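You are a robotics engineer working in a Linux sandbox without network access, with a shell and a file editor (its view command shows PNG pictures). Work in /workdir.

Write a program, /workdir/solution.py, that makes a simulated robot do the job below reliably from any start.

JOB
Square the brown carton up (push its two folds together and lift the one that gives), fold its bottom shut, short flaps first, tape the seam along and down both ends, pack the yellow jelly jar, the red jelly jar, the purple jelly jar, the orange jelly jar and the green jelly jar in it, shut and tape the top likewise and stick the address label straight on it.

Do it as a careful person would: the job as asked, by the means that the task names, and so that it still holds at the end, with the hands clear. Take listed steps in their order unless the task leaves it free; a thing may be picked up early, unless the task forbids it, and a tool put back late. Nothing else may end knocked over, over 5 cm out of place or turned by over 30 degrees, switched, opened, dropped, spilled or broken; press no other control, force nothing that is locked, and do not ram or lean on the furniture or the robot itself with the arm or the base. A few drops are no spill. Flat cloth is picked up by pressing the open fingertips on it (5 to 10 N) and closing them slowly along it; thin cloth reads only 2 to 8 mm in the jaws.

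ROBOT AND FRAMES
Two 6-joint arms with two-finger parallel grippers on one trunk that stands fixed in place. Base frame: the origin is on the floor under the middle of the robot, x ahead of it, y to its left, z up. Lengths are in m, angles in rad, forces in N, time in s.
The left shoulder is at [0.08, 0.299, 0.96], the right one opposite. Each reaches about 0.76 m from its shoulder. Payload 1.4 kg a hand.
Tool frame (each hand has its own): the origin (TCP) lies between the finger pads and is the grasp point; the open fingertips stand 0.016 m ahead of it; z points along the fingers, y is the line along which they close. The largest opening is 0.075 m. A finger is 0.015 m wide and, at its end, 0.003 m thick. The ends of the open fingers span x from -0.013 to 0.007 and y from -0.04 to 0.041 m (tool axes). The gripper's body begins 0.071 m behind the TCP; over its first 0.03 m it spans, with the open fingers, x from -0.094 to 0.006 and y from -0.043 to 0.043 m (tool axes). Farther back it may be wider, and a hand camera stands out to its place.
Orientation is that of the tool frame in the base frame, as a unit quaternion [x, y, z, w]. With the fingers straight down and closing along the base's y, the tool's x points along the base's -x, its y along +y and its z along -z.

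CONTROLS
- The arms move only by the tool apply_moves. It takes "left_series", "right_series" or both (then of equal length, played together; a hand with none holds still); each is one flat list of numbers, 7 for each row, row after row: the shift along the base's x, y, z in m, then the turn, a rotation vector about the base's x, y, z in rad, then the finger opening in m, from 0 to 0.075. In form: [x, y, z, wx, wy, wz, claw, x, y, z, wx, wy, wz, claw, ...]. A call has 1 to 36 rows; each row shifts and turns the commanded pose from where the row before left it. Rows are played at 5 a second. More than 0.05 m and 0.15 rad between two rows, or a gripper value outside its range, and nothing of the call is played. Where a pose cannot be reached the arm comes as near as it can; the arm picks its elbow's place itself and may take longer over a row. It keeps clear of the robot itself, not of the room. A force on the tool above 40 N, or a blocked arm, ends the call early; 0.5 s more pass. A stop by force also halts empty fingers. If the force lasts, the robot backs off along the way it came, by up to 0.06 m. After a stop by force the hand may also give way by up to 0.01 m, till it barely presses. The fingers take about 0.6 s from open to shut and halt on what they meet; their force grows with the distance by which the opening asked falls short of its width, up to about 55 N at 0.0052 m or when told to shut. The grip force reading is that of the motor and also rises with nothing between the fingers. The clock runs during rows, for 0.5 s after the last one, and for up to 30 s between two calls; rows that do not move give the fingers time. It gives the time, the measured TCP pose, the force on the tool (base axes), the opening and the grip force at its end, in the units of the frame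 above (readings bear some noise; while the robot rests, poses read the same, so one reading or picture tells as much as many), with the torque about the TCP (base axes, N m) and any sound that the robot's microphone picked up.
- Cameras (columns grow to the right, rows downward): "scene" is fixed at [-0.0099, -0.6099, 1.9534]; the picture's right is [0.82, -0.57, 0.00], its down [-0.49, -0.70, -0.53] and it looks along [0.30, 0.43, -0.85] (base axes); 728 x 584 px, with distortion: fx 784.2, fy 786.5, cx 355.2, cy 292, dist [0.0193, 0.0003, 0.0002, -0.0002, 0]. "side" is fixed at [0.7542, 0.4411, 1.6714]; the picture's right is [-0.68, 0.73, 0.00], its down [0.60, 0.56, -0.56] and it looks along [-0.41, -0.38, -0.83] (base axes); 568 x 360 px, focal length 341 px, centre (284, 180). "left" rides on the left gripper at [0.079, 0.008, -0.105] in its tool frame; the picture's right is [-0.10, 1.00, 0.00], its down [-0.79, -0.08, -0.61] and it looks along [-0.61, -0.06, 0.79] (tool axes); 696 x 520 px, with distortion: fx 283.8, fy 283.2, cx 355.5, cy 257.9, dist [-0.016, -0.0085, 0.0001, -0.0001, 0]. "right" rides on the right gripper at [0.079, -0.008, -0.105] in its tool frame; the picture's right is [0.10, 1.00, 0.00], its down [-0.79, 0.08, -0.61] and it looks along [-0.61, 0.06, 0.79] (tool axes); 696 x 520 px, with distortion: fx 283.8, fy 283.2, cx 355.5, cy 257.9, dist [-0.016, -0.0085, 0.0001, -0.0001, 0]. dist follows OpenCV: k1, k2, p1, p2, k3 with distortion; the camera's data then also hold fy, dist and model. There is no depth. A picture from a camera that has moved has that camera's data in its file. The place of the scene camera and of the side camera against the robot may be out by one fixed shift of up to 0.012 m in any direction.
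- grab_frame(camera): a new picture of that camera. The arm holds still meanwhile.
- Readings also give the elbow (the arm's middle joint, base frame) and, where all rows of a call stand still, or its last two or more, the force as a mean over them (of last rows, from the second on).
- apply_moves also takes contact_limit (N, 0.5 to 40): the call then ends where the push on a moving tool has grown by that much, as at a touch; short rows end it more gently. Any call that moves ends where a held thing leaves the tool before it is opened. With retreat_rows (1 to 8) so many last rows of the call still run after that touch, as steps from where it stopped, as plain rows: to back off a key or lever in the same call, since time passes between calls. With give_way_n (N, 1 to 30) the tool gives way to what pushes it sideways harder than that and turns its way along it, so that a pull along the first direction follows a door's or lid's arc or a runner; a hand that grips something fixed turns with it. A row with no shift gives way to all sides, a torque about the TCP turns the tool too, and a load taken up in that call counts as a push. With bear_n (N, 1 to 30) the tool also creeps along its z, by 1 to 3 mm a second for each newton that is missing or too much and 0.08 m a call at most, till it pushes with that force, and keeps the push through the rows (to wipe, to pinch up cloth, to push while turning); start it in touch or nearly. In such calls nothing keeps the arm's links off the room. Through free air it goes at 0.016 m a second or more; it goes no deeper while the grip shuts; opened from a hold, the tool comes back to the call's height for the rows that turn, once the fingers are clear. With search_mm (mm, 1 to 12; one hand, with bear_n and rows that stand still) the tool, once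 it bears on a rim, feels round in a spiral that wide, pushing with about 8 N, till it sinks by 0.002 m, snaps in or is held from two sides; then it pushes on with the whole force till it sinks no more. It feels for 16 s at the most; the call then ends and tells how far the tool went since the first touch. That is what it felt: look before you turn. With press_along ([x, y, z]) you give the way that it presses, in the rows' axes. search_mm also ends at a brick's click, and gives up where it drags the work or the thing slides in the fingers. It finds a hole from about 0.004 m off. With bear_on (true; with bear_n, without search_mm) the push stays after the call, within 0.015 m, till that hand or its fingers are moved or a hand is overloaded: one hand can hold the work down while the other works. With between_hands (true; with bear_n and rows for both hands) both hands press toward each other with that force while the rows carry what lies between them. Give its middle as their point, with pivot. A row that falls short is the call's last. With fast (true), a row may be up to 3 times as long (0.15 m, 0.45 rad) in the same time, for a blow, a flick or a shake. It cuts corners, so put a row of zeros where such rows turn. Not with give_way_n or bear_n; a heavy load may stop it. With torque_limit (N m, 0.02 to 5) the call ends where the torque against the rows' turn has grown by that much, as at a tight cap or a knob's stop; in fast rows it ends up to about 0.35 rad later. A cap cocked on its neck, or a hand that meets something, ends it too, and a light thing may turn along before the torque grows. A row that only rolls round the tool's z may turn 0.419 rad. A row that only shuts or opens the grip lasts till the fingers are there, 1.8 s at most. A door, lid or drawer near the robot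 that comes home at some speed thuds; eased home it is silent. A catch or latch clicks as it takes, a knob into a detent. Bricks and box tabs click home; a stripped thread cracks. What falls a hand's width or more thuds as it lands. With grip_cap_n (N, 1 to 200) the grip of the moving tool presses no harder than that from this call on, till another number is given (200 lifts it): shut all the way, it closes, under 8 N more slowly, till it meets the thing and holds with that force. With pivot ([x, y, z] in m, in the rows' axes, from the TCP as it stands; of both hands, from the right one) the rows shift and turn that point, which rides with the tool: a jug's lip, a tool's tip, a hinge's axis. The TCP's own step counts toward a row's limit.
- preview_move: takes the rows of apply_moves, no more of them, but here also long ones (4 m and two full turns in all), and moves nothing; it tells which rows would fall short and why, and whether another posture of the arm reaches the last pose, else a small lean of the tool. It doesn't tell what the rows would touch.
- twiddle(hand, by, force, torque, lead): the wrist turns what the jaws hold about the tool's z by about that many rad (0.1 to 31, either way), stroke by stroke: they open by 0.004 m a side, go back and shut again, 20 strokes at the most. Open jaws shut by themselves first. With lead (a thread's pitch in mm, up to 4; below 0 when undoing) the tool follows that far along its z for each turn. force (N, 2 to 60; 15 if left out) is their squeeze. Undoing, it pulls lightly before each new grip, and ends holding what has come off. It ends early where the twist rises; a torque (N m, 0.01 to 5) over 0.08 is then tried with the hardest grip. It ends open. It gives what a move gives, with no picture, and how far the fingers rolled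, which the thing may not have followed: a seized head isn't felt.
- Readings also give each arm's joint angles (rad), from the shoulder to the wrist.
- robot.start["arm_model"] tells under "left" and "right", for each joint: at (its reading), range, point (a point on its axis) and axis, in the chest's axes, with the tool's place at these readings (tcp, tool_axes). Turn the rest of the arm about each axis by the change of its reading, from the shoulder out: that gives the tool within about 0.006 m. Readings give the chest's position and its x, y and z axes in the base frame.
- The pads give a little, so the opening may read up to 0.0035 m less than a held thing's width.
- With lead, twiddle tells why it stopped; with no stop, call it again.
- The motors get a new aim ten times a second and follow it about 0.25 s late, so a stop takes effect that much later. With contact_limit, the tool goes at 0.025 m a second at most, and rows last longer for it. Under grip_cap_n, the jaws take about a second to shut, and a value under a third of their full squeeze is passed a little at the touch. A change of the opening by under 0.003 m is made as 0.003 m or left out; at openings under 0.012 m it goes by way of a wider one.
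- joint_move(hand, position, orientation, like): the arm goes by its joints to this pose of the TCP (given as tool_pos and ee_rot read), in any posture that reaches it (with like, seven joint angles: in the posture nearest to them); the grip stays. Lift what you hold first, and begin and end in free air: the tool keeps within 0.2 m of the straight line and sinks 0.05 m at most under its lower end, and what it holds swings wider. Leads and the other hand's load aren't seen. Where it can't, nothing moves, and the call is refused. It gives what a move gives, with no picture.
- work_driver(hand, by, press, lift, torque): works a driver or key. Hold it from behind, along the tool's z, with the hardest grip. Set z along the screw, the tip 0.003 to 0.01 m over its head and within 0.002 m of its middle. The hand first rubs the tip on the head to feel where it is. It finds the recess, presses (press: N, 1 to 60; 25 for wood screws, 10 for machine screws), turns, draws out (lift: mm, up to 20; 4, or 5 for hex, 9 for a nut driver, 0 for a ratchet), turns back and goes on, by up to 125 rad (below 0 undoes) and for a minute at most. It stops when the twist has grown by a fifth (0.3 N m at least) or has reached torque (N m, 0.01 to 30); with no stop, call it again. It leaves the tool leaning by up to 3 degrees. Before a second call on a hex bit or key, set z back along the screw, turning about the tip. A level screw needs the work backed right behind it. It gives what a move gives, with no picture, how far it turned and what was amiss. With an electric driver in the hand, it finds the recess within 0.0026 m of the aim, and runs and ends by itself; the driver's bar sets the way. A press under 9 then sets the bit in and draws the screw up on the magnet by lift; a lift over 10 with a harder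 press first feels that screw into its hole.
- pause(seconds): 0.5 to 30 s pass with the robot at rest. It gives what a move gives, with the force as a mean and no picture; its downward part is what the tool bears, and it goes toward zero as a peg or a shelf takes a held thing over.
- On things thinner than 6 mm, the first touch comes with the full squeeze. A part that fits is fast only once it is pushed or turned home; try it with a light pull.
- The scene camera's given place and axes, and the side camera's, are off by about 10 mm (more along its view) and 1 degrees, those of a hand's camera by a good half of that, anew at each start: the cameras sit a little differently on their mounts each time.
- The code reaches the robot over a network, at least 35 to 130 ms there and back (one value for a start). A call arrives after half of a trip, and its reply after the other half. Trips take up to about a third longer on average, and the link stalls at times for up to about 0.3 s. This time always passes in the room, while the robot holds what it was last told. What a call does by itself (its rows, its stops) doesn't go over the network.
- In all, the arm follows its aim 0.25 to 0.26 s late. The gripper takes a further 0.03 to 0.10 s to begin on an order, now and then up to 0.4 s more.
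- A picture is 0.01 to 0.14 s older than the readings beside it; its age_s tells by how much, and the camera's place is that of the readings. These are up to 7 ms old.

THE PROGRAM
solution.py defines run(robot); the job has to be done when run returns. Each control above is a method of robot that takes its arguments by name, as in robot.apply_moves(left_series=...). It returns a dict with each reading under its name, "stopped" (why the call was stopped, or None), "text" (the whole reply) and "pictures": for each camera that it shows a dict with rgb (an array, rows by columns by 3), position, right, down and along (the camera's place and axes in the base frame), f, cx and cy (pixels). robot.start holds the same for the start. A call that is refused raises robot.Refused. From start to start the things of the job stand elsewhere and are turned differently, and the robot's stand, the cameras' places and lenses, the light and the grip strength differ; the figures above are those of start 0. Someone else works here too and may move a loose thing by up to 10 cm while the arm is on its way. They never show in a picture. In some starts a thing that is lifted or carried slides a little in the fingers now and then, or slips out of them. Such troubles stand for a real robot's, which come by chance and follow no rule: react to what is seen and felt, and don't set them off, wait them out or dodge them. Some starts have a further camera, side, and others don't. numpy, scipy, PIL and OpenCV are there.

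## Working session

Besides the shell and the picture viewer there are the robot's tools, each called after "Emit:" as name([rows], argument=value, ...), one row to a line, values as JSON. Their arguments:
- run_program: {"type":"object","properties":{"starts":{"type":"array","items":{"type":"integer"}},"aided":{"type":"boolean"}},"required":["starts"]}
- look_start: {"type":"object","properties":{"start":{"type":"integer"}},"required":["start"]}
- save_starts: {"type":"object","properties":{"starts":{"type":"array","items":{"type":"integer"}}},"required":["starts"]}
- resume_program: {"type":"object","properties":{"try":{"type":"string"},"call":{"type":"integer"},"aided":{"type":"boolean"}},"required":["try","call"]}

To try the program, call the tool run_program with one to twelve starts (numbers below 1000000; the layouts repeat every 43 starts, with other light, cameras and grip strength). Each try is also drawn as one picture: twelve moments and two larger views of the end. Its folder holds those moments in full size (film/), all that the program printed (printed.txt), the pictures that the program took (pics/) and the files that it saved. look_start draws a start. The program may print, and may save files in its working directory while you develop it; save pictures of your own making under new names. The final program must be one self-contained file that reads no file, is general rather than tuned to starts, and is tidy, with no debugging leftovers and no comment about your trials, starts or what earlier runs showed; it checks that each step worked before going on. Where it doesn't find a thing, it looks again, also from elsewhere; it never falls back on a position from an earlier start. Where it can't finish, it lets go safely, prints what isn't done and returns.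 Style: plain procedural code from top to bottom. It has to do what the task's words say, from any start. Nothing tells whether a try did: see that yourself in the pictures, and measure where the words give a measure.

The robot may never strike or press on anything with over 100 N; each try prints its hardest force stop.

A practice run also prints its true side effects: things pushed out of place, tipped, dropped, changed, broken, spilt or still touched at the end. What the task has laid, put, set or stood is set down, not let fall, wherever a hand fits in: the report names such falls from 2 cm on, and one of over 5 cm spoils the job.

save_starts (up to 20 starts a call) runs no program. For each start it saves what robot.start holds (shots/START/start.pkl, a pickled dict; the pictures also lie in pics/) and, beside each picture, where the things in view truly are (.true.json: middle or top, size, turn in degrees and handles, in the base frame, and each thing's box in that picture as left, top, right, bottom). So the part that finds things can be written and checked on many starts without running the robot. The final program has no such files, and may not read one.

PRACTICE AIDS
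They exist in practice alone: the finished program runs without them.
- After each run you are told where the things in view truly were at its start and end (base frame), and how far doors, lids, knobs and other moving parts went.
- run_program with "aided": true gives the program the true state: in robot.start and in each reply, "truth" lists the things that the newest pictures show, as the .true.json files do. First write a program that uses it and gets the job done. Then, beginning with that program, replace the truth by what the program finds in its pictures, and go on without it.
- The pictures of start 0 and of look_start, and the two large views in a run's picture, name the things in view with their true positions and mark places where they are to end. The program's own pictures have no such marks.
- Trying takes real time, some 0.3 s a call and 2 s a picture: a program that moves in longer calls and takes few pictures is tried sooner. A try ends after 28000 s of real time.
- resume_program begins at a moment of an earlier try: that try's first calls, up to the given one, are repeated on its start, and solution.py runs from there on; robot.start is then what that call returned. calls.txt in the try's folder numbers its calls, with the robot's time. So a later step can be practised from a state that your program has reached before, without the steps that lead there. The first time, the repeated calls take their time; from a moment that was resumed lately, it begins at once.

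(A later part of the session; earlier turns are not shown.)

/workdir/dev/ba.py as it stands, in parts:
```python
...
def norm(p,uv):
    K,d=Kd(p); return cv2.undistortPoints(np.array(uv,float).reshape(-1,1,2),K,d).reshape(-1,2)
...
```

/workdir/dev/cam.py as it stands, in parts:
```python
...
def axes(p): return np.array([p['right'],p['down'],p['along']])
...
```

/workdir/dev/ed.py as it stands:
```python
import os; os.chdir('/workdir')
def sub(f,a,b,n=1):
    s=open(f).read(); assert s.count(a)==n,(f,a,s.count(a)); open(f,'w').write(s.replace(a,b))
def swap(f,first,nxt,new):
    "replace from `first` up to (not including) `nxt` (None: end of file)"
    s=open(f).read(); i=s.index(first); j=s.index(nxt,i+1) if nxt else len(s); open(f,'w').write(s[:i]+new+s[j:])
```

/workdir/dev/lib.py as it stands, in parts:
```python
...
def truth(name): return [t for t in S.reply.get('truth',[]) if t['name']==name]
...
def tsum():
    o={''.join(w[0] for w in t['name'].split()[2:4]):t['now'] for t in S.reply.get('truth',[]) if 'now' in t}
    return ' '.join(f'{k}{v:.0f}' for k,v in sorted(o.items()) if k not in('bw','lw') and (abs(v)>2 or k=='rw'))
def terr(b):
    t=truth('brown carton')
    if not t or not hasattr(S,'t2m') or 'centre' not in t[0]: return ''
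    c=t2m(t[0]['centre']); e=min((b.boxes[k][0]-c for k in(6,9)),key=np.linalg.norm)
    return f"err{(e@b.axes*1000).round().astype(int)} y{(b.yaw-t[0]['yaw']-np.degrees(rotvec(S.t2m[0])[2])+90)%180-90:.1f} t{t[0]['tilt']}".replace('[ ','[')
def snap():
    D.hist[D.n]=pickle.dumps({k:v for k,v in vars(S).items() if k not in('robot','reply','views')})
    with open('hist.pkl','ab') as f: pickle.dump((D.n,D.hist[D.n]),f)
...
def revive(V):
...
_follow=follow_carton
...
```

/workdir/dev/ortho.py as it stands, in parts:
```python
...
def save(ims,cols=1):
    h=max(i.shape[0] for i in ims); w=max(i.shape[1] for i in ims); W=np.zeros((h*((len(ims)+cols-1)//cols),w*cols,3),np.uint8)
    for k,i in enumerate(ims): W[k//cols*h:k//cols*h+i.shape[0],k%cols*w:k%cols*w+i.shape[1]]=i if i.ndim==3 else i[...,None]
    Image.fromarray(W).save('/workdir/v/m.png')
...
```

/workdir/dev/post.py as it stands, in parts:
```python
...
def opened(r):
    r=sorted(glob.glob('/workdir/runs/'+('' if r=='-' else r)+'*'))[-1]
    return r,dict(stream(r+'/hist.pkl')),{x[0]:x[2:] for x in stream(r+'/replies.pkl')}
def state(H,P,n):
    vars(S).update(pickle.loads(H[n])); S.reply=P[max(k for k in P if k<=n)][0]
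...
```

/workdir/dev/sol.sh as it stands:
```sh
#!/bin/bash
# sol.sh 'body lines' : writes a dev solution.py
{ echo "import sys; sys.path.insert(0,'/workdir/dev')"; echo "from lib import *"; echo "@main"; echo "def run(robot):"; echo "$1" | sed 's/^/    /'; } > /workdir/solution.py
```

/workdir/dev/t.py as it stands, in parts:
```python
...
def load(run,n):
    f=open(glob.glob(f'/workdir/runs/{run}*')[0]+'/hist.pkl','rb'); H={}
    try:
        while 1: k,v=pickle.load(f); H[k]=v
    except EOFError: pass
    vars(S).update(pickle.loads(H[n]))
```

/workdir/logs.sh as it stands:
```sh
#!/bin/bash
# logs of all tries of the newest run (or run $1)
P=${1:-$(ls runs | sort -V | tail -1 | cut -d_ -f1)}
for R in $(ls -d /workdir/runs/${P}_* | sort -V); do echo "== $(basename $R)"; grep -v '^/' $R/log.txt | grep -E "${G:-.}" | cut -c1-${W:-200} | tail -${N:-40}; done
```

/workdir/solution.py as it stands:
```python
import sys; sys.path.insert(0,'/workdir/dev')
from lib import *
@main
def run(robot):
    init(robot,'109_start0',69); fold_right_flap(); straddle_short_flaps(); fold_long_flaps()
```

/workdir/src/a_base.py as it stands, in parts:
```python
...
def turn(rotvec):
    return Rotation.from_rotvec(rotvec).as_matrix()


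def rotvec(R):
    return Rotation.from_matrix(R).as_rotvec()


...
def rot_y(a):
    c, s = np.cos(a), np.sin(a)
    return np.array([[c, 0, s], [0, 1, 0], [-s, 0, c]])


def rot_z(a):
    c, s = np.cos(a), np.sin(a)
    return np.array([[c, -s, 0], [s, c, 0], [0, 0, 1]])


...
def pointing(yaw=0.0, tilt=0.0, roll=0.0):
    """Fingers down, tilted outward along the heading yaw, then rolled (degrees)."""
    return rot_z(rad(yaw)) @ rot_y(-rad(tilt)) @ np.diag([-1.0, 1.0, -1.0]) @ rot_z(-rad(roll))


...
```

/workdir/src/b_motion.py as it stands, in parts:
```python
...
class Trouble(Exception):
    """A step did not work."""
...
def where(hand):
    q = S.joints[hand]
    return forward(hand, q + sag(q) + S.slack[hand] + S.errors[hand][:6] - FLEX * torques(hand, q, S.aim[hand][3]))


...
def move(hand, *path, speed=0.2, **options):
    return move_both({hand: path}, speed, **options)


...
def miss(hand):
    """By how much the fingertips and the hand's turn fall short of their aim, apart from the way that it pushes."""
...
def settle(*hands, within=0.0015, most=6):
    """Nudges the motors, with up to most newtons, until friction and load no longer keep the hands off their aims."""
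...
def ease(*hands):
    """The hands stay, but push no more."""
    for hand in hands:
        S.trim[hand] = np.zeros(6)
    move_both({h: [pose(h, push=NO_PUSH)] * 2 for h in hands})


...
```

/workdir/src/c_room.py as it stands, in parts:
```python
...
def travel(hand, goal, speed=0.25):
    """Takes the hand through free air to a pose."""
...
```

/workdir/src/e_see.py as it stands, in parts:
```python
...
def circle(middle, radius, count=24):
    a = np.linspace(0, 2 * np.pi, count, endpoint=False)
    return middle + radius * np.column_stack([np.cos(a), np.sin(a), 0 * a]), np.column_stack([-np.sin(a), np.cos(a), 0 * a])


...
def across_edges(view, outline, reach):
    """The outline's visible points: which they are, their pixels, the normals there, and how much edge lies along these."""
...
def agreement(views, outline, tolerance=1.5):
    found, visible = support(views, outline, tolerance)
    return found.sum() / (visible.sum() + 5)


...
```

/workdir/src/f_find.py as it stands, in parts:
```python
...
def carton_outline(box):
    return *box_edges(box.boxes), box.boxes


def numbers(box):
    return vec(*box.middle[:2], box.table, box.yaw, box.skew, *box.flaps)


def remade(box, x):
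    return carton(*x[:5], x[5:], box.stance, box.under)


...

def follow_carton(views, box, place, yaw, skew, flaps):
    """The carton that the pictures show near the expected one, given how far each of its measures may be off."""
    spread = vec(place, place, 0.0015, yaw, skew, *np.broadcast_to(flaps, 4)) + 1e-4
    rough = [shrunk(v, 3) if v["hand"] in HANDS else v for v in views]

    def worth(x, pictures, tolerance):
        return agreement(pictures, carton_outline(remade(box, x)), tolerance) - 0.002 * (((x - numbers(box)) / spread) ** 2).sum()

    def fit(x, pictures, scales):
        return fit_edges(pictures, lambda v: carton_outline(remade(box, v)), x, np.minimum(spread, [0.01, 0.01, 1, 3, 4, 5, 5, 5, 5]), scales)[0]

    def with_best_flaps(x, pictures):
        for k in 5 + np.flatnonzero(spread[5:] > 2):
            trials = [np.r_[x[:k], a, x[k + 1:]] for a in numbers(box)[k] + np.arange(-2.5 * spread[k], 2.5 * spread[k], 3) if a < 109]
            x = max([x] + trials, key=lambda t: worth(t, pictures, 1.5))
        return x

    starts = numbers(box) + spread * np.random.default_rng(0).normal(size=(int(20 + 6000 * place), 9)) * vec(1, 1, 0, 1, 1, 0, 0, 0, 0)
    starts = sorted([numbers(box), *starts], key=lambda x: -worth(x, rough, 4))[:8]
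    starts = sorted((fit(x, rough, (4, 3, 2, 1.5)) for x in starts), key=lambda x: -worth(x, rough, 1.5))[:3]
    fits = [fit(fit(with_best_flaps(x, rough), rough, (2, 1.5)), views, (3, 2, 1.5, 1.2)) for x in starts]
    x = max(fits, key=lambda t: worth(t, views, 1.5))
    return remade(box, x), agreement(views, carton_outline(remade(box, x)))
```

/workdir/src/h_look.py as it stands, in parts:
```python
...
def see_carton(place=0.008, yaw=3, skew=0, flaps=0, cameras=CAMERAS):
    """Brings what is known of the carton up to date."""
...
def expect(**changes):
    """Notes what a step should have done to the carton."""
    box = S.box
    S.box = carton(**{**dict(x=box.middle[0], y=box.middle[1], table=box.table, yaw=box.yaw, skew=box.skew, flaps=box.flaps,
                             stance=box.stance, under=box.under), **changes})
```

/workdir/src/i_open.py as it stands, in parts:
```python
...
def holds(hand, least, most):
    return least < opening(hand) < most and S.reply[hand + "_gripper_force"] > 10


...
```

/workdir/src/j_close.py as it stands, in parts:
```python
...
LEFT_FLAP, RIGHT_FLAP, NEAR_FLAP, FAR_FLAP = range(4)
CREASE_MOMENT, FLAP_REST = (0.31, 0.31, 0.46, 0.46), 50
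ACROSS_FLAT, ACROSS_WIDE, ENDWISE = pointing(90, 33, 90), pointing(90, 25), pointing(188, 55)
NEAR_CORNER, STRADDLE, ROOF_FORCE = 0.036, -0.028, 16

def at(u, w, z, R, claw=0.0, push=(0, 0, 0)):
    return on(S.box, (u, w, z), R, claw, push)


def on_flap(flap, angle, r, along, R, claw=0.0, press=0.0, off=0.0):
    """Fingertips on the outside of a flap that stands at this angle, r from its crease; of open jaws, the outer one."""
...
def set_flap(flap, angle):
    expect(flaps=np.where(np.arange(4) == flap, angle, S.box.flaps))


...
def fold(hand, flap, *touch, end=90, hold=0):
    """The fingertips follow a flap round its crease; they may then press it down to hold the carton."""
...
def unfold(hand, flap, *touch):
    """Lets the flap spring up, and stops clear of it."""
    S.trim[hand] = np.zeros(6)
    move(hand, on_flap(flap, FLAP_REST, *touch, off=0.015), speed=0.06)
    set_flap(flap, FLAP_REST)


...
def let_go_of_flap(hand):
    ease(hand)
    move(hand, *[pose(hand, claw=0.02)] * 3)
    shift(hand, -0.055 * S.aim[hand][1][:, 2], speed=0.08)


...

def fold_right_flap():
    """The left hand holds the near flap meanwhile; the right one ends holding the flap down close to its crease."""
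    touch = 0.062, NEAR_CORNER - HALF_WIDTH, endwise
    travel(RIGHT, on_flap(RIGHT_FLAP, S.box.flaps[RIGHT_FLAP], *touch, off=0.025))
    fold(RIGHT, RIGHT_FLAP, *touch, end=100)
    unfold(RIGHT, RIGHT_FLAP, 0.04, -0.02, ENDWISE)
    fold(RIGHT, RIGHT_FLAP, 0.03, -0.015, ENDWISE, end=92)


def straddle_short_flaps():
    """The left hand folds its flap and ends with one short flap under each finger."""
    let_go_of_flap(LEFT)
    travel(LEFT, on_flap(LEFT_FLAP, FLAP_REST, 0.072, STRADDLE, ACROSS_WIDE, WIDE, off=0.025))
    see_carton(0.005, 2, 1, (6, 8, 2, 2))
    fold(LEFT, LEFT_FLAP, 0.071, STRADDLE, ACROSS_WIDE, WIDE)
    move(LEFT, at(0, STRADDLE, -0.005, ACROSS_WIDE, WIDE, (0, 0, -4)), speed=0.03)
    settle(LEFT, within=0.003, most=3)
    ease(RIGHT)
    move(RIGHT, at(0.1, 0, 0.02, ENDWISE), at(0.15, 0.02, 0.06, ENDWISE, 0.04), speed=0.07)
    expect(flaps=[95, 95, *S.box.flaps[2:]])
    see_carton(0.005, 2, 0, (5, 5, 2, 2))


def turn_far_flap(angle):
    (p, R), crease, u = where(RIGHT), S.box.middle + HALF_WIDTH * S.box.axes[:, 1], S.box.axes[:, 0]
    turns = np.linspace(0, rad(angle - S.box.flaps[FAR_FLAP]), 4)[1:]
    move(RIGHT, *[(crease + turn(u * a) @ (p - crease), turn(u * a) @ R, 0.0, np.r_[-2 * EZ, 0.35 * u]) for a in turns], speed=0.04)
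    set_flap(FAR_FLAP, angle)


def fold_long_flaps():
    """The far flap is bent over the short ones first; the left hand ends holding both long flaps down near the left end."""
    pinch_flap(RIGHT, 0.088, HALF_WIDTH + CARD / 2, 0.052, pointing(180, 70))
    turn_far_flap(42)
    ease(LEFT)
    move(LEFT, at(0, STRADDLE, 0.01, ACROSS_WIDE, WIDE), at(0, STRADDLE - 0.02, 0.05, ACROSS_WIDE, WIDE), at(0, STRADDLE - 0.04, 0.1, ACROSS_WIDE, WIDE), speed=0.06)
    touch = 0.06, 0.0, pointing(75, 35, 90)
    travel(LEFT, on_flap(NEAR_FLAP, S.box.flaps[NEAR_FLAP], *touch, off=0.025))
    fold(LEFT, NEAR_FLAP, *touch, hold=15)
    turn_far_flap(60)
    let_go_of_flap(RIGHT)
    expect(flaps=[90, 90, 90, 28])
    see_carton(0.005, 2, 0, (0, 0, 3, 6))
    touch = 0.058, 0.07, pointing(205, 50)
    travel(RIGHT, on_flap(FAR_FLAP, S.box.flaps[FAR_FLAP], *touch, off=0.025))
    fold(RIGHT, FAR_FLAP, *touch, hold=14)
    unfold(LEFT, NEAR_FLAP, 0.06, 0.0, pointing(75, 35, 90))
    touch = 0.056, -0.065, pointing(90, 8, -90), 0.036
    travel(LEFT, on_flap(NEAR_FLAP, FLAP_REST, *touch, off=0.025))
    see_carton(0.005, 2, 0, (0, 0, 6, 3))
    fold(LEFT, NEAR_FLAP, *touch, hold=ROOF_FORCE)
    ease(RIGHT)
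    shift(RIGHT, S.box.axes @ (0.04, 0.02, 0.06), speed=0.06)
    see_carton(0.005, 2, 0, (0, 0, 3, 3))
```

```bash
cd /workdir && ./logs.sh && python3 dev/post.py - 70 100 | cut -c1-190
```

```text
== 111_start0
75: fold 1 [ 47.9 -36.6 -7.4] bb-4 fb-8 lb48 rb101 rw87
81: fold 1 [ 80.7 -12.7 5.3] bb-5 fb-8 lb48 rb81 rw87
88: see 0.59 (0.423,0.018) t3 y-129 s84 [44 85 -2 -4] | err[2 2 4] y0.7 t90 bb-5 lb48 rb82 rw87
93: fold 0 [ -1.7 -36.8 -3. ] bb-5 fb-2 lb48 rb93 rw87
100: see 0.59 (0.424,0.019) t3 y-129 s84 [87 98 1 -4] | err[0 2 5] y0.4 t90 bb-5 lb48 rb95 rw87
118: fold 2 [ 2.9 -26.4 -16.3] bb16 lb71 rb95 rw87
125: see 0.27 (0.433,0.016) t2 y-131 s84 [90 90 89 39] | err[25 39 16] y3.2 t66 bb17 ft5 lb96 rb88 rw87
128: see 0.26 (0.433,0.018) t1 y-131 s84 [90 90 85 55] | err[24 38 16] y3.1 t66 bb17 ft5 lb97 rb88 rw87
FAIL Trouble('the carton is not to be seen') see_carton:57 < fold_long_flaps:153 < run:5 < run:103
end 128 211
70 travel L[-56 -82 48] e[0 -1 -2] r1 F[1 -1 0] o3 R[137 -35 63] e[-2 4 3] r1 F[1 1 2] o0 | err[-3 0 2] y-0.2 t89 bb-3 fb-8 lb48 rw80
71 fold L[-56 -81 48] e[0 -1 -1] r1 F[0 -1 -1] o3 R[112 -38 56] e[1 1 -3] r1 F[2 0 0] o0 | err[-3 0 2] y-0.2 t89 bb-3 fb-8 lb48 rw80
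72 fold L[-55 -82 48] e[1 -1 -2] r1 F[-3 0 0] o3 R[87 -39 56] e[0 0 1] r0 F[5 1 2] o0 | err[-4 1 2] y0.8 t89 bb-3 fb-8 lb48 rb14 rw90
73 fold L[-54 -81 48] e[2 -1 -2] r1 F[-2 -1 0] o3 R[64 -38 44] e[-1 1 4] r1 F[6 -1 2] o0 | err[-5 0 2] y0.8 t89 bb-3 fb-8 lb48 rb40 rw91
74 fold R[51 -35 19] e[-1 4 2] r1 F[2 0 4] o0 | err[-4 1 2] y0.8 t89 bb-4 fb-8 lb48 rb73 rw86
75 fold L[-55 -82 48] e[1 -1 -2] r1 F[1 -3 0] o3 R[48 -37 -7] e[0 2 2] r1 F[0 -1 4] o0 | err[-4 1 2] y0.8 t90 bb-4 fb-8 lb48 rb101 rw87
76 unfold R[91 -22 33] e[-1 -2 -4] r1 F[0 -1 -1] o0 | err[-4 2 2] y0.8 t89 bb-4 fb-8 lb48 rb62 rw85
77 fold R[87 -15 20] e[-2 0 2] r0 F[1 0 1] o0 | err[-4 2 2] y0.8 t89 bb-4 fb-8 lb48 rb62 rw85
78 fold L[-55 -82 48] e[1 -2 -1] r1 F[-1 2 1] o3 R[89 -16 11] e[3 -1 -4] r1 F[0 0 2] o0 | err[-4 2 2] y0.8 t89 bb-4 fb-7 lb48 rb62 rw85
79 fold L[-55 -82 48] e[1 -1 -2] r1 F[-1 -5 -1] o3 R[88 -14 8] e[5 1 -3] r1 F[4 -1 6] o0 | err[-4 2 2] y0.8 t90 bb-4 fb-8 lb48 rb67 rw86
80 fold R[85 -14 6] e[4 1 0] r1 F[7 -1 8] o0 | err[-4 2 2] y0.8 t90 bb-5 fb-8 lb48 rb78 rw87
81 fold R[81 -13 5] e[1 2 5] r0 F[2 -1 12] o0 | err[-4 2 2] y0.8 t90 bb-5 fb-8 lb48 rb81 rw87
82 ease | err[-4 2 2] y0.8 t90 bb-5 fb-8 lb48 rb81 rw87
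83 let_go_of_fl L[-55 -80 49] e[1 1 -1] r0 F[0 2 0] o20 | err[-4 2 2] y0.8 t90 bb-5 lb48 rb81 rw87
84 let_go_of_fl L[-55 -89 102] e[1 0 -2] r0 F[-1 -2 -1] o20 | err[-4 2 2] y0.8 t90 bb-5 lb48 rb81 rw87
85 travel L[-37 -29 71] e[0 -1 5] r1 F[0 -3 -1] o75 | err[-4 2 2] y0.8 t90 bb-5 lb48 rb82 rw87
89 fold L[-26 -29 51] e[-1 -1 1] r0 F[0 2 1] o75 | err[2 2 4] y0.7 t90 bb-5 lb48 rb82 rw87
90 fold L[-14 -32 36] e[3 -4 -5] r1 F[-1 -3 -1] o75 R[78 -14 3] e[-1 2 5] r0 F[2 -1 11] o0 | err[2 2 4] y0.7 t90 bb-5 lb48 rb82 rw87
91 fold L[-5 -35 23] e[4 -7 -6] r2 F[1 -3 -1] o75 | err[2 2 4] y0.7 t90 bb-5 lb48 rb82 rw87
92 fold L[0 -39 7] e[3 -11 -8] r3 F[0 0 2] o75 R[78 -14 2] e[-1 2 4] r0 F[1 -1 9] o0 | err[1 2 4] y0.7 t90 bb-5 lb48 rb83 rw87
93 fold L[-2 -37 -3] e[0 -9 -5] r2 F[0 3 3] o75 R[80 -15 0] e[0 1 1] r1 F[1 0 9] o0 | err[1 2 4] y0.7 t90 bb-5 fb-2 lb48 rb93 rw87
94 straddle_sho L[-1 -36 -7] e[-1 -8 -2] r2 F[-2 2 5] o75 R[81 -15 -2] e[1 1 -1] r1 F[-1 0 8] o0 | err[1 2 4] y0.7 t90 bb-5 fb-3 lb48 rb96 rw87
95 settle L[-1 -30 -6] e[-1 -2 -1] r0 F[0 1 5] o75 | err[1 2 4] y0.7 t90 bb-5 lb48 rb96 rw87
96 ease L[-1 -29 -6] e[-1 -1 -1] r0 F[-1 -1 6] o75 R[80 -15 -1] e[0 1 0] r0 F[1 -1 1] o0 | err[1 2 4] y0.7 t90 bb-5 lb48 rb95 rw87
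97 straddle_sho R[149 19 60] e[-1 -1 -3] r1 F[-1 0 -2] o40 | err[1 2 2] y0.7 t90 bb-5 lb48 rb95 rw87
```

```bash
cd /workdir && cat > dev/retrack.py <<'E'
"retrack.py RUN call flapspread : repeat a carton fit offline"
import sys; sys.path.insert(0,'/workdir/dev')
from post import *
import lib
def views_of(r,n):
    files,box,spread,b,tr,t2m=pickle.load(open(f'{r}/my/{n:03d}_track.pkl','rb')); V=[]
    for f in files:
        f=r+'/my/'+os.path.basename(f); v=pickle.load(open(f+'.pkl','rb')); v['rgb']=np.array(Image.open(f+'.png')); V.append(v)
    return revive(V),box,spread,b,tr
def draw(V,outs,name='/workdir/v/m.png',scale=0.7):
    ims=[]
    for v in V:
        im=v['rgb'].copy()
        for o,c in zip(outs,((0,255,0),(255,0,255))):
            k,px,_,_=across_edges(v,o,2)
            for p in px: cv2.circle(im,tuple(int(x) for x in p),2,c,-1)
        ims.append(cv2.resize(im[:520],None,fx=scale,fy=scale))
    Image.fromarray(np.hstack(ims)).save(name)
if __name__=='__main__':
    r,H,P=opened(sys.argv[1]); n=int(sys.argv[2]); state(H,P,n); V,box,spread,b,tr=views_of(r,n); S.reply['truth']=tr
    t=time.time(); b,sc=lib._follow(V,box,*spread[:3],eval(sys.argv[3])); print(round(sc,2),b.flaps.round(),terr(b),tsum(),round(time.time()-t,1))
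    for k in range(2): print(k,[round(agreement(V,carton_outline(remade(b,np.where(np.arange(9)==5+k,a,numbers(b))))),3) for a in range(0,111,8)])
    draw(V,[carton_outline(b)])
E
python3 dev/retrack.py 111_start0 100 "(22,22,2,2)"
```

```text
0.6 [49. 69.  1. -4.] err[0 2 5] y0.2 t90 bb-5 lb48 rb95 rw87 3.5
0 [np.float64(0.577), np.float64(0.573), np.float64(0.575), np.float64(0.567), np.float64(0.591), np.float64(0.601), np.float64(0.603), np.float64(0.586), np.float64(0.575), np.float64(0.568), np.float64(0.572), np.float64(0.579), np.float64(0.572), np.float64(0.573)]
1 [np.float64(0.583), np.float64(0.591), np.float64(0.6), np.float64(0.606), np.float64(0.607), np.float64(0.598), np.float64(0.596), np.float64(0.593), np.float64(0.595), np.float64(0.603), np.float64(0.594), np.float64(0.587), np.float64(0.578), np.float64(0.582)]
```

View /workdir/v/m.png

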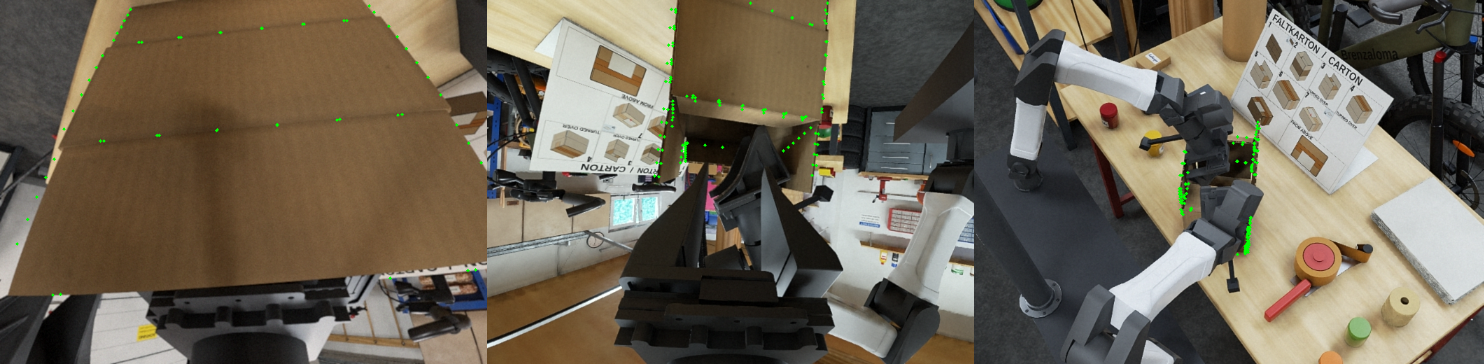

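```bash
cd /workdir && python3 dev/post.py 111_start0 101 119 | cut -c1-190; python3 dev/post.py 108_start0 100 111 | cut -c1-190
```

```text
101 travel L[0 -29 -6] e[-1 -1 -1] r0 F[-2 0 5] o75 R[118 77 66] e[-2 0 2] r0 F[-1 0 2] o40 | err[0 2 5] y0.4 t90 bb-5 lb48 rb95 rw87
102 pinch_flap L[0 -30 -7] e[-1 -1 -1] r0 F[-1 0 6] o75 R[75 77 46] e[2 0 -1] r0 F[1 -1 0] o40 | err[0 2 5] y0.4 t90 bb-5 lb48 rb95 rw87
103 pinch_flap L[0 -29 -7] e[-1 0 -1] r0 F[-1 1 5] o75 R[74 77 47] e[1 0 1] r0 F[3 -1 0] o3 | err[0 1 5] y0.4 t90 lb48 rb95 rw87
104 turn_far_fla L[-4 -47 -4] e[-4 -19 2] r4 F[-3 -4 10] o75 R[68 44 66] e[-6 2 32] r8 F[11 3 14] o18 | err[6 14 5] y1.4 t82 bb7 lb48 rb96 rw87
105 ease L[-4 -37 -1] e[-5 -9 5] r1 F[-1 -7 2] o75 R[65 40 67] e[-9 -2 33] r8 F[6 1 11] o16 | err[21 8 6] y6.4 t82 bb7 ft4 lb48 rb96 rw87
106 fold_long_fl L[-2 -68 96] e[-2 0 -4] r1 F[1 -1 -4] o75 R[65 38 68] e[-10 -4 34] r8 F[6 0 10] o16 | err[22 9 7] y6.4 t82 bb7 lb48 rb96 rw87
107 travel L[-5 -99 68] e[-5 5 8] r2 F[-2 2 4] o0 R[64 38 68] e[-10 -4 34] r8 F[5 -1 10] o16 | err[22 10 7] y6.4 t81 bb7 lb49 rb95 rw87
108 fold L[-3 -78 61] e[-3 -1 1] r0 F[1 -2 0] o0 | err[22 10 7] y6.4 t81 bb7 lb49 rb95 rw87
109 fold L[-12 -35 65] e[-12 21 8] r5 F[-2 0 0] o0 R[50 3 78] e[-25 -39 44] r13 F[3 -2 12] o11 | err[23 42 13] y0.4 t75 bb7 lb49 rb95 rw87
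110 fold L[-10 -30 34] e[-10 6 -12] r3 F[2 -5 0] o0 R[50 4 77] e[-25 -38 43] r13 F[3 -2 11] o11 | err[24 41 13] y0.4 t75 bb7 lb50 rb95 rw87
111 fold L[-9 -30 10] e[-9 -8 -17] r4 F[1 -1 2] o0 R[51 6 75] e[-23 -36 41] r13 F[3 -3 11] o11 | err[25 37 12] y2.4 t76 bb7 lb50 rb95 rw87
112 fold L[-9 -22 8] e[-9 -7 3] r3 F[1 -3 13] o0 R[51 11 74] e[-23 -31 40] r13 F[2 -3 7] o11 | err[26 32 11] y2.4 t77 bb7 lb50 rb95 rw87
113 fold L[-10 -24 2] e[-10 -9 -3] r5 F[5 -2 18] o0 R[52 10 71] e[-23 -32 37] r13 F[0 -3 5] o11 | err[27 34 12] y3.4 t78 bb7 lb51 rb95 rw87
114 settle L[3 -30 -15] e[3 -15 -20] r4 F[4 -1 12] o0 R[52 10 68] e[-22 -32 34] r12 F[1 -3 4] o8 | err[26 30 11] y3.4 t79 bb15 lb69 rb95 rw87
115 settle L[3 -28 -15] e[3 -13 -20] r4 F[3 0 15] o0 | err[26 29 11] y3.4 t79 bb15 lb70 rb95 rw87
116 settle L[3 -28 -16] e[3 -13 -21] r3 F[4 -1 14] o0 R[52 10 67] e[-22 -32 33] r12 F[-1 -2 4] o8 | err[26 29 11] y3.4 t79 bb16 lb70 rb95 rw87
117 settle L[3 -27 -16] e[3 -12 -21] r3 F[4 -2 15] o0 | err[26 29 11] y3.4 t79 bb16 lb71 rb95 rw87
118 settle | err[26 29 11] y3.4 t79 bb16 lb71 rb95 rw87
119 turn_far_fla L[-2 -33 -23] e[-2 -18 -28] r5 F[4 -1 13] o0 R[44 -11 70] e[-8 -4 27] r7 F[0 0 10] o11 | err[34 33 14] y5.4 t76 bb21 ft13 lb75 rb95 rw87
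100 ease L[-2 -28 -6] e[-2 0 -1] r0 F[-2 1 6] o75 R[76 2 -4] e[3 -1 -4] r1 F[-2 1 0] o0 | err[10 0 4] y1.8 t90 bb-4 lb99 rb100 rw87
101 fold_short_f R[160 16 49] e[10 -4 -14] r4 F[0 -1 -1] o40 | err[10 0 1] y1.8 t90 bb-4 lb96 rb96 rw87
105 fold_long_fl L[5 -29 -5] e[-2 0 0] r0 F[-2 1 7] o75 R[85 74 35] e[12 -3 -12] r3 F[4 -2 0] o40 | err[2 1 3] y-0.0 t90 bb-4 lb95 rb96 rw87
106 fold_long_fl R[84 74 35] e[11 -3 -12] r3 F[2 -1 0] o3 | err[2 1 4] y-0.0 t90 lb94 rb96 rw87
107 turn_far_fla L[6 -28 -6] e[0 1 -1] r0 F[-1 1 5] o75 R[89 49 23] e[5 -1 -1] r2 F[2 1 6] o3 | err[2 0 4] y1.0 t90 bb44 lb84 rb96 rw87
108 ease L[6 -28 -5] e[-1 1 0] r0 F[-1 -1 1] o75 R[89 49 24] e[4 -1 0] r2 F[2 0 4] o3 | err[1 -1 4] y1.0 t90 bb44 lb84 rb95 rw87
109 fold_long_fl L[3 -68 95] e[0 0 0] r0 F[1 -1 0] o75 R[89 49 23] e[5 -1 -1] r2 F[2 0 5] o3 | err[2 0 4] y1.0 t90 bb44 lb84 rb89 rw87
111 travel L[-2 -106 61] e[-2 0 1] r1 F[-2 3 0] o0 | err[1 -1 4] y1.0 t90 bb44 lb84 rb89 rw87
```

```bash
cd /workdir && python3 - <<'E'
import sys; sys.path.insert(0,'dev')
from ed import *
f='src/j_close.py'
swap(f,'def fold_right_flap():','def fold_long_flaps','''def fold_right_flap():
    """The left hand holds the near flap meanwhile; the right one ends holding the flap down close to its crease."""
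    touch = 0.062, NEAR_CORNER - HALF_WIDTH, endwise
    travel(RIGHT, on_flap(RIGHT_FLAP, S.box.flaps[RIGHT_FLAP], *touch, off=0.025))
    fold(RIGHT, RIGHT_FLAP, *touch, end=100)
    touch = 0.04, 0.005, pointing(188, 68)
    unfold(RIGHT, RIGHT_FLAP, *touch)
    fold(RIGHT, RIGHT_FLAP, *touch, end=100)
    go(RIGHT, push=S.box.axes @ (0, 0, -9))


def straddle_short_flaps():
    """The left hand folds its flap and slides on till it has one short flap under each finger."""
    let_go_of_flap(LEFT)
    touch = 0.058, STRADDLE, rot_y(-rad(10)) @ ACROSS_WIDE, WIDE
    travel(LEFT, on_flap(LEFT_FLAP, FLAP_REST, *touch, off=0.025))
    see_carton(0.005, 2, 1, (6, 4, 2, 2))
    fold(LEFT, LEFT_FLAP, *touch, end=92)
    move(LEFT, at(0, STRADDLE, 0.003, touch[2], WIDE, (1.5, 0, -3.5)), speed=0.02)
    settle(LEFT, within=0.002, most=3)
    move(LEFT, at(0, STRADDLE, -0.005, ACROSS_WIDE, WIDE, (0, 0, -4)), speed=0.02)
    settle(LEFT, within=0.002, most=3)
    ease(RIGHT)
    move(RIGHT, at(0.11, 0, 0.02, pointing(188, 68)), at(0.15, 0.02, 0.06, pointing(180, 68), 0.04), speed=0.07)
    expect(flaps=[95, 95, *S.box.flaps[2:]])
    see_carton(0.005, 2, 0, (2, 2, 2, 2))


def turn_far_flap(angle):
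    """The right hand, which grips the far flap, bends it about its crease."""
    (p, R), crease, u = where(RIGHT), S.box.middle + HALF_WIDTH * S.box.axes[:, 1], S.box.axes[:, 0]
    for a in np.linspace(0, rad(angle - S.box.flaps[FAR_FLAP]), 3)[1:]:
        move(RIGHT, (crease + turn(u * a) @ (p - crease), turn(u * a) @ R, 0.0, np.r_[-2 * EZ, 0.35 * u]), speed=0.04)
        if not holds(RIGHT, 0.001, 0.007) or np.linalg.norm(miss(RIGHT)[:3]) > 0.018:
            raise Trouble("the far flap is jammed")
    set_flap(FAR_FLAP, angle)


''')
sub(f,'ACROSS_FLAT, ACROSS_WIDE, ENDWISE = pointing(90, 33, 90), pointing(90, 25), pointing(188, 55)','ACROSS_FLAT, ACROSS_WIDE = pointing(90, 33, 90), pointing(90, 25)')
E
dev/sol.sh "init(robot,'109_start0',69); fold_right_flap(); straddle_short_flaps(); fold_long_flaps()" && python3 dev/dry.py; python3 - <<'E'
import sys; sys.path.insert(0,'/workdir/dev')
from lib import *
R=rot_y(-rad(10))@ACROSS_WIDE; print(R[:,1]*np.sign(R[0,1]))
E
```

```text
end 69 107
travel.r[r0.15 ] travel.l[r0.15 ] let_go_of_flap.r[r0.10 ]
[ 0.985 -0.     0.174]
```

Emit:
resume_program(try="runs/109_start0", call=69, aided=true)

```text
start 0: the program ran to its end; ended at 192 s after 47 calls; force stops 0; side effects: pc carton back bottom is still touched; pc carton right bottom is still touched; picture: runs/112_start0/film.png
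truly, at the start (base frame, m): brown carton middle [0.471, 0.103, 0.742], turned -99.0 degrees; jelly jar middle [0.396, 0.29, 0.772], turned 55.0 degrees; brown carton inside top [0.427, 0.11, 0.818], turned -99.0 degrees; jelly jar middle [0.346, 0.448, 0.772], turned -96.0 degrees; jelly jar middle [0.46, 0.433, 0.772], turned 130.0 degrees; jelly jar middle [0.391, -0.45, 0.772], turned 171.0 degrees; jelly jar middle [0.492, -0.428, 0.772], turned 122.0 degrees; address label middle [0.542, 0.301, 0.815], turned -89.0 degrees; brown carton left bottom flap middle [0.393, 0.151, 0.748], turned to 0.0 degrees (shut 90.0, open 0.0); brown carton front bottom flap middle [0.383, 0.117, 0.742], turned to 0.0 degrees (shut 90.0, open 0.0); brown carton left wall middle [0.477, 0.138, 0.748], turned to 2.0 degrees (shut 90.0, open 0.0); label feeder middle [0.568, 0.302, 0.777], turned -89.0 degrees; red tape gun middle [0.499, -0.254, 0.769], turned 5.0 degrees; brown carton left top flap middle [0.561, 0.124, 0.748], turned to 0.0 degrees (shut 90.0, open 0.0); parcel twine middle [0.61, -0.44, 0.778], turned -90.0 degrees; brown carton front top flap middle [0.559, 0.089, 0.742], turned to 0.0 degrees (shut 90.0, open 0.0)
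truly, at the end (base frame, m): brown carton middle [0.373, 0.092, 0.864], turned -132.0 degrees; jelly jar middle [0.396, 0.29, 0.772], turned 55.0 degrees; brown carton inside top [0.424, 0.047, 0.92], turned -132.0 degrees; jelly jar middle [0.346, 0.448, 0.772], turned -96.0 degrees; jelly jar middle [0.46, 0.433, 0.772], turned 130.0 degrees; jelly jar middle [0.391, -0.45, 0.772], turned 171.0 degrees; jelly jar middle [0.492, -0.428, 0.772], turned 122.0 degrees; address label middle [0.542, 0.301, 0.815], turned -89.0 degrees; brown carton front bottom flap middle [0.362, 0.102, 0.952], turned to -1.5 degrees (shut 90.0, open 0.0); brown carton right bottom flap middle [0.374, -0.014, 0.912], turned to 105.8 degrees (shut 90.0, open 0.0); brown carton back bottom flap middle [0.467, -0.001, 0.975], turned to 7.4 degrees (shut 90.0, open 0.0); brown carton left bottom flap middle [0.473, 0.109, 0.946], turned to 50.3 degrees (shut 90.0, open 0.0); brown carton right wall middle [0.353, -0.044, 0.876], turned to 87.3 degrees (shut 90.0, open 0.0); brown carton back wall middle [0.481, -0.014, 0.888], turned to 92.7 degrees (shut 90.0, open 0.0); brown carton left wall middle [0.502, 0.123, 0.876], turned to 87.2 degrees (shut 90.0, open 0.0); brown carton front top flap middle [0.385, 0.081, 0.777], turned to 4.8 degrees (shut 90.0, open 0.0)
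truly, parts that move: brown carton left bottom flap turns from 90 (shut) to 0 (open) degrees: 0 at the start, 0 to 89.3 on the way, 50.3 at the end; brown carton front bottom flap turns from 90 (shut) to 0 (open) degrees: 0 at the start, -8.3 to 0 on the way, -1.5 at the end; brown carton left wall turns from 90 (shut) to 0 (open) degrees: 2 at the start, 2 to 90.7 on the way, 87.2 at the end; brown carton left top flap turns from 90 (shut) to 0 (open) degrees: 0 at the start, 0 to 0 on the way, 0 at the end; brown carton front top flap turns from 90 (shut) to 0 (open) degrees: 0 at the start, -0.4 to 4.8 on the way, 4.8 at the end; brown carton back bottom flap turns from 90 (shut) to 0 (open) degrees: -3.1 at the start, -4.8 to 7.4 on the way, 7.4 at the end; brown carton right bottom flap turns from 90 (shut) to 0 (open) degrees: -1.4 at the start, -1.4 to 112.6 on the way, 105.8 at the end; brown carton back wall turns from 90 (shut) to 0 (open) degrees: 100.3 at the start, 89.3 to 100.3 on the way, 92.7 at the end
```

```bash
cd /workdir && ./logs.sh && python3 dev/post.py - 76 108 | cut -c1-190
```

```text
== 112_start0
75: fold 1 [ 47.8 -36.7 -7.2] bb-4 fb-8 lb48 rb101 rw87
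81: fold 1 [69.6 5.7 -3.7] bb-5 fb-8 lb48 rb102 rw87
89: see 0.59 (0.422,0.019) t4 y-128 s83 [ 41 100 -2 -5] | err[-1 2 5] y0.0 t90 bb-5 lb48 rb113 rw87
94: fold 0 [-18. -30.8 4. ] bb-5 lb89 rb112 rw87
111: see 0.56 (0.421,0.019) t4 y-129 s83 [91 93 -2 -5] | err[-1 1 5] y-0.3 t90 bb-5 lb50 rb105 rw87
FAIL Trouble('the far flap is jammed') turn_far_flap:145 < fold_long_flaps:152 < run:5 < run:103
end 116 192
76 unfold L[-55 -82 48] e[1 -1 -2] r1 F[1 -2 1] o3 R[90 4 36] e[-2 -1 -2] r1 F[1 -1 0] o0 | err[-4 2 2] y0.8 t89 bb-5 fb-8 lb48 rb59 rw85
77 fold R[81 7 26] e[-1 2 2] r0 F[2 1 2] o0 | err[-4 2 2] y0.8 t89 bb-5 fb-8 lb48 rb59 rw85
78 fold R[79 7 18] e[2 2 -2] r1 F[1 1 4] o0 | err[-4 2 2] y0.8 t89 bb-5 fb-8 lb48 rb63 rw85
79 fold L[-55 -82 48] e[1 -1 -2] r1 F[-1 0 0] o3 R[75 5 11] e[2 0 -1] r1 F[2 -1 5] o0 | err[-4 3 2] y-0.2 t90 bb-5 fb-8 lb48 rb75 rw86
80 fold R[70 6 7] e[0 1 4] r0 F[1 1 8] o0 | err[-4 3 2] y0.8 t90 bb-5 fb-8 lb48 rb80 rw87
81 fold L[-55 -82 48] e[1 -2 -2] r1 F[1 2 2] o3 R[70 6 -4] e[0 1 2] r0 F[-2 0 7] o0 | err[-4 3 2] y0.8 t90 bb-5 fb-8 lb48 rb102 rw87
82 fold_right_f L[-55 -82 48] e[1 -2 -2] r1 F[1 0 1] o3 R[69 6 -5] e[0 1 1] r0 F[-2 1 7] o0 | err[-4 3 2] y0.8 t90 bb-5 fb-8 lb48 rb102 rw87
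83 ease | err[-4 3 2] y0.8 t90 bb-5 fb-8 lb48 rb102 rw87
84 let_go_of_fl L[-55 -82 49] e[1 -1 -1] r1 F[0 -1 -1] o20 R[71 6 -8] e[1 1 -2] r1 F[-1 0 8] o0 | err[-5 2 1] y0.8 t90 bb-5 lb48 rb108 rw87
85 let_go_of_fl L[-55 -89 101] e[1 0 -4] r1 F[0 -5 -4] o20 R[72 6 -9] e[2 1 -3] r1 F[-1 0 8] o0 | err[-5 2 1] y0.8 t90 bb-5 lb48 rb110 rw87
86 travel L[-47 -29 67] e[1 -1 3] r1 F[1 0 0] o75 R[72 6 -9] e[2 1 -4] r1 F[0 -1 9] o0 | err[-6 3 1] y-0.2 t90 bb-5 lb48 rb113 rw87
90 fold L[-40 -28 49] e[-2 0 0] r0 F[0 0 0] o75 | err[-1 2 5] y0.0 t90 bb-5 lb48 rb113 rw87
91 fold L[-31 -29 39] e[-2 -1 -2] r1 F[-1 -2 0] o75 | err[0 1 5] y0.0 t90 bb-5 lb57 rb113 rw87
92 fold L[-22 -31 27] e[0 -3 -4] r1 F[-1 2 2] o75 R[71 5 -13] e[1 1 -4] r1 F[-1 1 7] o0 | err[0 1 5] y0.0 t90 bb-5 lb70 rb112 rw87
93 fold L[-20 -31 15] e[-3 -3 -3] r1 F[-1 2 4] o75 | err[1 2 6] y0.0 t90 bb-5 lb79 rb112 rw87
94 fold L[-18 -31 4] e[-3 -3 -2] r1 F[-1 4 6] o75 | err[0 1 6] y1.0 t90 bb-5 lb89 rb112 rw87
95 straddle_sho L[0 -32 -1] e[0 -4 -4] r1 F[0 2 1] o75 | err[0 1 6] y0.0 t90 bb-5 lb80 rb112 rw87
96 settle L[6 -33 -3] e[6 -5 -6] r2 F[-1 3 2] o75 | err[1 2 6] y0.0 t90 bb-5 lb50 rb112 rw87
97 settle L[6 -32 -4] e[6 -4 -7] r1 F[1 0 2] o75 | err[1 2 6] y0.0 t90 bb-5 lb50 rb112 rw87
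98 settle | err[1 2 6] y0.0 t90 bb-5 lb50 rb112 rw87
99 settle L[5 -31 -5] e[5 -3 -8] r1 F[1 0 4] o75 | err[1 2 6] y0.0 t90 bb-5 lb50 rb112 rw87
100 settle L[5 -31 -5] e[5 -3 -8] r1 F[0 -1 2] o75 | err[1 2 6] y0.0 t90 bb-5 lb51 rb112 rw87
101 straddle_sho L[-3 -30 -17] e[-3 -2 -12] r1 F[1 5 3] o75 | err[1 2 6] y0.0 t90 bb-5 lb50 rb112 rw87
102 settle | err[0 1 6] y0.0 t90 bb-5 lb50 rb112 rw87
103 settle L[-2 -30 -17] e[-2 -2 -12] r1 F[1 1 1] o75 | err[0 1 6] y0.0 t90 bb-5 lb50 rb112 rw87
104 settle L[-1 -31 -19] e[-1 -3 -14] r1 F[-1 -3 -1] o75 | err[1 2 6] y0.0 t90 bb-5 lb50 rb112 rw87
105 settle L[-1 -31 -18] e[-1 -3 -13] r1 F[-1 0 1] o75 | err[1 2 6] y0.0 t90 bb-5 lb50 rb112 rw87
106 settle | err[1 2 6] y0.0 t90 bb-5 lb50 rb112 rw87
107 ease R[69 5 -10] e[-1 0 -1] r0 F[-1 0 0] o0 | err[-1 2 6] y0.0 t90 bb-5 lb50 rb105 rw87
108 straddle_sho R[150 19 62] e[0 -1 -2] r0 F[1 -2 -2] o40 | err[-1 2 2] y0.0 t90 bb-5 lb50 rb105 rw87
```

```bash
cd /workdir && python3 - <<'E'
import sys; sys.path.insert(0,'/workdir/dev')
from post import *
r,H,P=opened('112_start0')
for n in (94,96):
    state(H,P,n); print(n)
    T={t['name']:t for t in S.reply['truth'] if 'carton' in t['name']}
    for k,t in T.items():
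        if 'centre' in t: print(' ',k[13:],((t2m(t['centre'])-S.box.middle)@S.box.axes*1000).round(1),t.get('size'),t.get('now'))
print(T['brown carton left bottom flap'])
E
```

```text
94
   [ -9.  -77.6 -56.3] [0.22, 0.101, 0.004] None
  right bottom flap [ 71.   -0.  -23.3] None 111.9
  front bottom flap [ -9.2 -79.   32.7] None -1.4
  right wall [106.3  -2.4 -56.3] None 87.4
  left bottom flap [-79.2  -2.   -8.3] None 89.3
  back bottom flap [-1.  79.4 32.7] None -4.8
  back wall [ -1.4  75.2 -56.3] None 92.6
  left wall [-116.7   -0.1  -56.3] None 87.4
  right top flap [ 106.3   -2.4 -140.3] None 1.2
96
   [ -9.8 -78.3 -56.3] [0.22, 0.101, 0.004] None
  right bottom flap [ 71.   -0.  -23.3] None 111.8
  front bottom flap [ -9.2 -79.   32.7] None -1.4
  right wall [106.3  -2.4 -56.3] None 87.2
  left bottom flap [-87.8  -2.5  15.7] None 50.3
  back bottom flap [-1.1 78.  32.7] None -4.8
  back wall [ -1.4  75.2 -56.3] None 92.8
  right top flap [ 106.3   -2.4 -140.3] None 1.2
  left wall [-116.7   -0.1  -56.3] None 87.2
{'name': 'brown carton left bottom flap', 'centre': [0.483, 0.087, 0.938], 'handles': [[0.486, 0.054, 0.957]], 'moves': 'turns', 'axis': [0.74, -0.67, 0.0], 'pivot': [0.503, 0.108, 0.913], 'now': 50.3, 'shut_open': [90.0, 0.0]}
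```

```bash
cd /workdir && python3 - <<'E'
import sys; sys.path.insert(0,'dev')
from ed import *
swap('dev/lib.py','def terr(b):','def snap','''def cerr(b):
    "model minus truth: middle (mm, carton axes), yaw, skew, true tilt"
    t=truth('brown carton')
    if not t or not hasattr(S,'t2m') or 'centre' not in t[0]: return None
    c=t2m(t[0]['centre']); k=min((6,9),key=lambda k:np.linalg.norm(b.boxes[k][0]-c))
    w={x['name'].split()[2]:x['now'] for x in S.reply['truth'] if x['name'].endswith(' wall')}
    sk=w.get('right',w.get('left',180-w.get('back',180-b.skew))); sk=sk if k==6 and (b.skew-90)*(sk-90)>-50 or b.skew<60 else 180-sk if b.under>45 else sk
    dy=(b.yaw-t[0]['yaw']-np.degrees(rotvec(S.t2m[0])[2])+90)%180-90; A=rot_z(-rad(dy))@b.axes
    mid=c+(1 if k==6 else -1)*A@vec(HALF_WIDTH*np.cos(rad(sk)),HALF_WIDTH*np.sin(rad(sk))+CARD/2,0)+A[:,2]*WALL/2
    return np.r_[(b.middle-mid)@b.axes*1000,dy,b.skew-sk,t[0]['tilt']]
def terr(b):
    e=cerr(b)
    return '' if e is None else f"err{e[:3].round().astype(int)} y{e[3]:.1f} s{e[4]:.0f} t{e[5]:.0f}".replace('[ ','[')
''')
E
cat > /tmp/rt.py <<'E'
import sys; sys.path.insert(0,'/workdir/dev')
from retrack import *
src=open('/workdir/src/f_find.py').read(); src=src[src.index('def follow_carton'):]
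def variant(z):
    g=vars(lib).copy(); exec(src.replace('place, place, 0.0015','place, place, %g'%z),g); return g['follow_carton']
Vs=[variant(0.0015),variant(0.0003)]
for run in ('108_start0','109_start0','109_start17','112_start0'):
    r,H,P=opened(run)
    for f in sorted(glob.glob(r+'/my/*_track.pkl')):
        n=int(os.path.basename(f)[:3])
        if n not in H: continue
        state(H,P,n); V,box,spread,b,tr=views_of(r,n); S.reply['truth']=tr
        if box.stance[2,2]<.5: continue
        if box.flaps[1]>80: box=remade(box,np.where(np.arange(9)==4,87.3,numbers(box))); spread=(*spread[:2],0.3,spread[3])
        print(run,n,' | '.join(f"{sc:.2f} t{(b.table-S.table)*1e3:.0f} {terr(b)}" for b,sc in (v(V,box,*spread) for v in Vs)))
E
time python3 /tmp/rt.py
```

```text
108_start0 72 0.56 t3 err[-5  3  4] y1.8 s2 t90 | 0.55 t0 err[-5  4  1] y1.6 s2 t90
108_start0 89 0.57 t3 err[5 3 4] y-0.1 s-5 t90 | 0.55 t0 err[5 3 1] y-0.2 s-5 t90
108_start0 104 0.63 t3 err[2 1 4] y0.1 s0 t90 | 0.60 t0 err[2 2 1] y0.2 s-0 t90
108_start0 129 0.60 t1 err[-2  0  2] y-0.3 s-1 t90 | 0.59 t0 err[-1  0  1] y-0.1 s-1 t90
108_start0 143 0.54 t1 err[-2  2  2] y0.0 s-1 t90 | 0.55 t0 err[-2  2  1] y0.1 s-0 t90
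108_start0 155 0.60 t2 err[0 2 3] y0.3 s-1 t90 | 0.58 t0 err[0 2 1] y0.4 s-1 t90
109_start0 46 0.60 t3 err[-2 -3  2] y0.5 s1 t91 | 0.56 t0 err[-1 -2 -1] y0.7 s-0 t91
109_start0 58 0.54 t0 err[-1  0  2] y-0.8 s2 t90 | 0.55 t0 err[-1  0  2] y-0.8 s2 t90
109_start0 69 0.54 t1 err[-2 -1  2] y-0.2 s0 t89 | 0.55 t0 err[-2 -1  2] y-0.4 s0 t89
109_start17 48 0.58 t2 err[3 1 0] y0.6 s0 t91 | 0.57 t-0 err[2  1 -1] y0.6 s0 t91
109_start17 60 0.51 t1 err[1 3 1] y1.0 s-0 t90 | 0.52 t0 err[1 3 0] y0.9 s-0 t90
109_start17 70 0.54 t-0 err[0  1 -1] y0.7 s-0 t89 | 0.54 t-0 err[0 1 0] y0.8 s-1 t89
112_start0 89 0.62 t3 err[-1  2  3] y-0.0 s-0 t90 | 0.63 t0 err[-1  2  1] y-0.1 s-0 t90
112_start0 111 0.58 t2 err[0 1 4] y-0.1 s0 t90 | 0.56 t0 err[0 1 2] y-0.2 s-0 t90
real	1m14.922s
user	1m14.865s
sys	0m0.196s
```

```bash
cd /workdir && python3 - <<'E'
import sys; sys.path.insert(0,'dev')
from ed import *
sub('src/f_find.py','spread = vec(place, place, 0.0015, yaw,','spread = vec(place, place, 0.0015 if box.stance[2, 2] < 0.5 else 0.0002, yaw,')
f='src/j_close.py'
sub(f,'''    go(RIGHT, push=S.box.axes @ (0, 0, -9))
''','''    expect(skew=WEDGED)
''')
sub(f,'NEAR_CORNER, STRADDLE, ROOF_FORCE = 0.036, -0.028, 16','NEAR_CORNER, STRADDLE, ROOF_FORCE, WEDGED = 0.036, -0.028, 16, 87.5')
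sub(f,'''    move(LEFT, at(0, STRADDLE, 0.003, touch[2], WIDE, (1.5, 0, -3.5)), speed=0.02)
    settle(LEFT, within=0.002, most=3)
    move(LEFT, at(0, STRADDLE, -0.005, ACROSS_WIDE, WIDE, (0, 0, -4)), speed=0.02)
    settle(LEFT, within=0.002, most=3)
''','''    move(LEFT, at(-0.004, STRADDLE, 0.003, touch[2], WIDE, (0, 0, -3.5)), speed=0.02)
    move(LEFT, at(-0.002, STRADDLE, -0.005, ACROSS_WIDE, WIDE, (0, 0, -5)), speed=0.02)
    settle(LEFT, within=0.002, most=2)
''')
E
dev/sol.sh "init(robot,'109_start0',69); fold_right_flap(); straddle_short_flaps(); fold_long_flaps()" && python3 dev/dry.py
```

```text
end 69 109
travel.r[r0.11 ] let_go_of_flap.r[r0.10 ]
```

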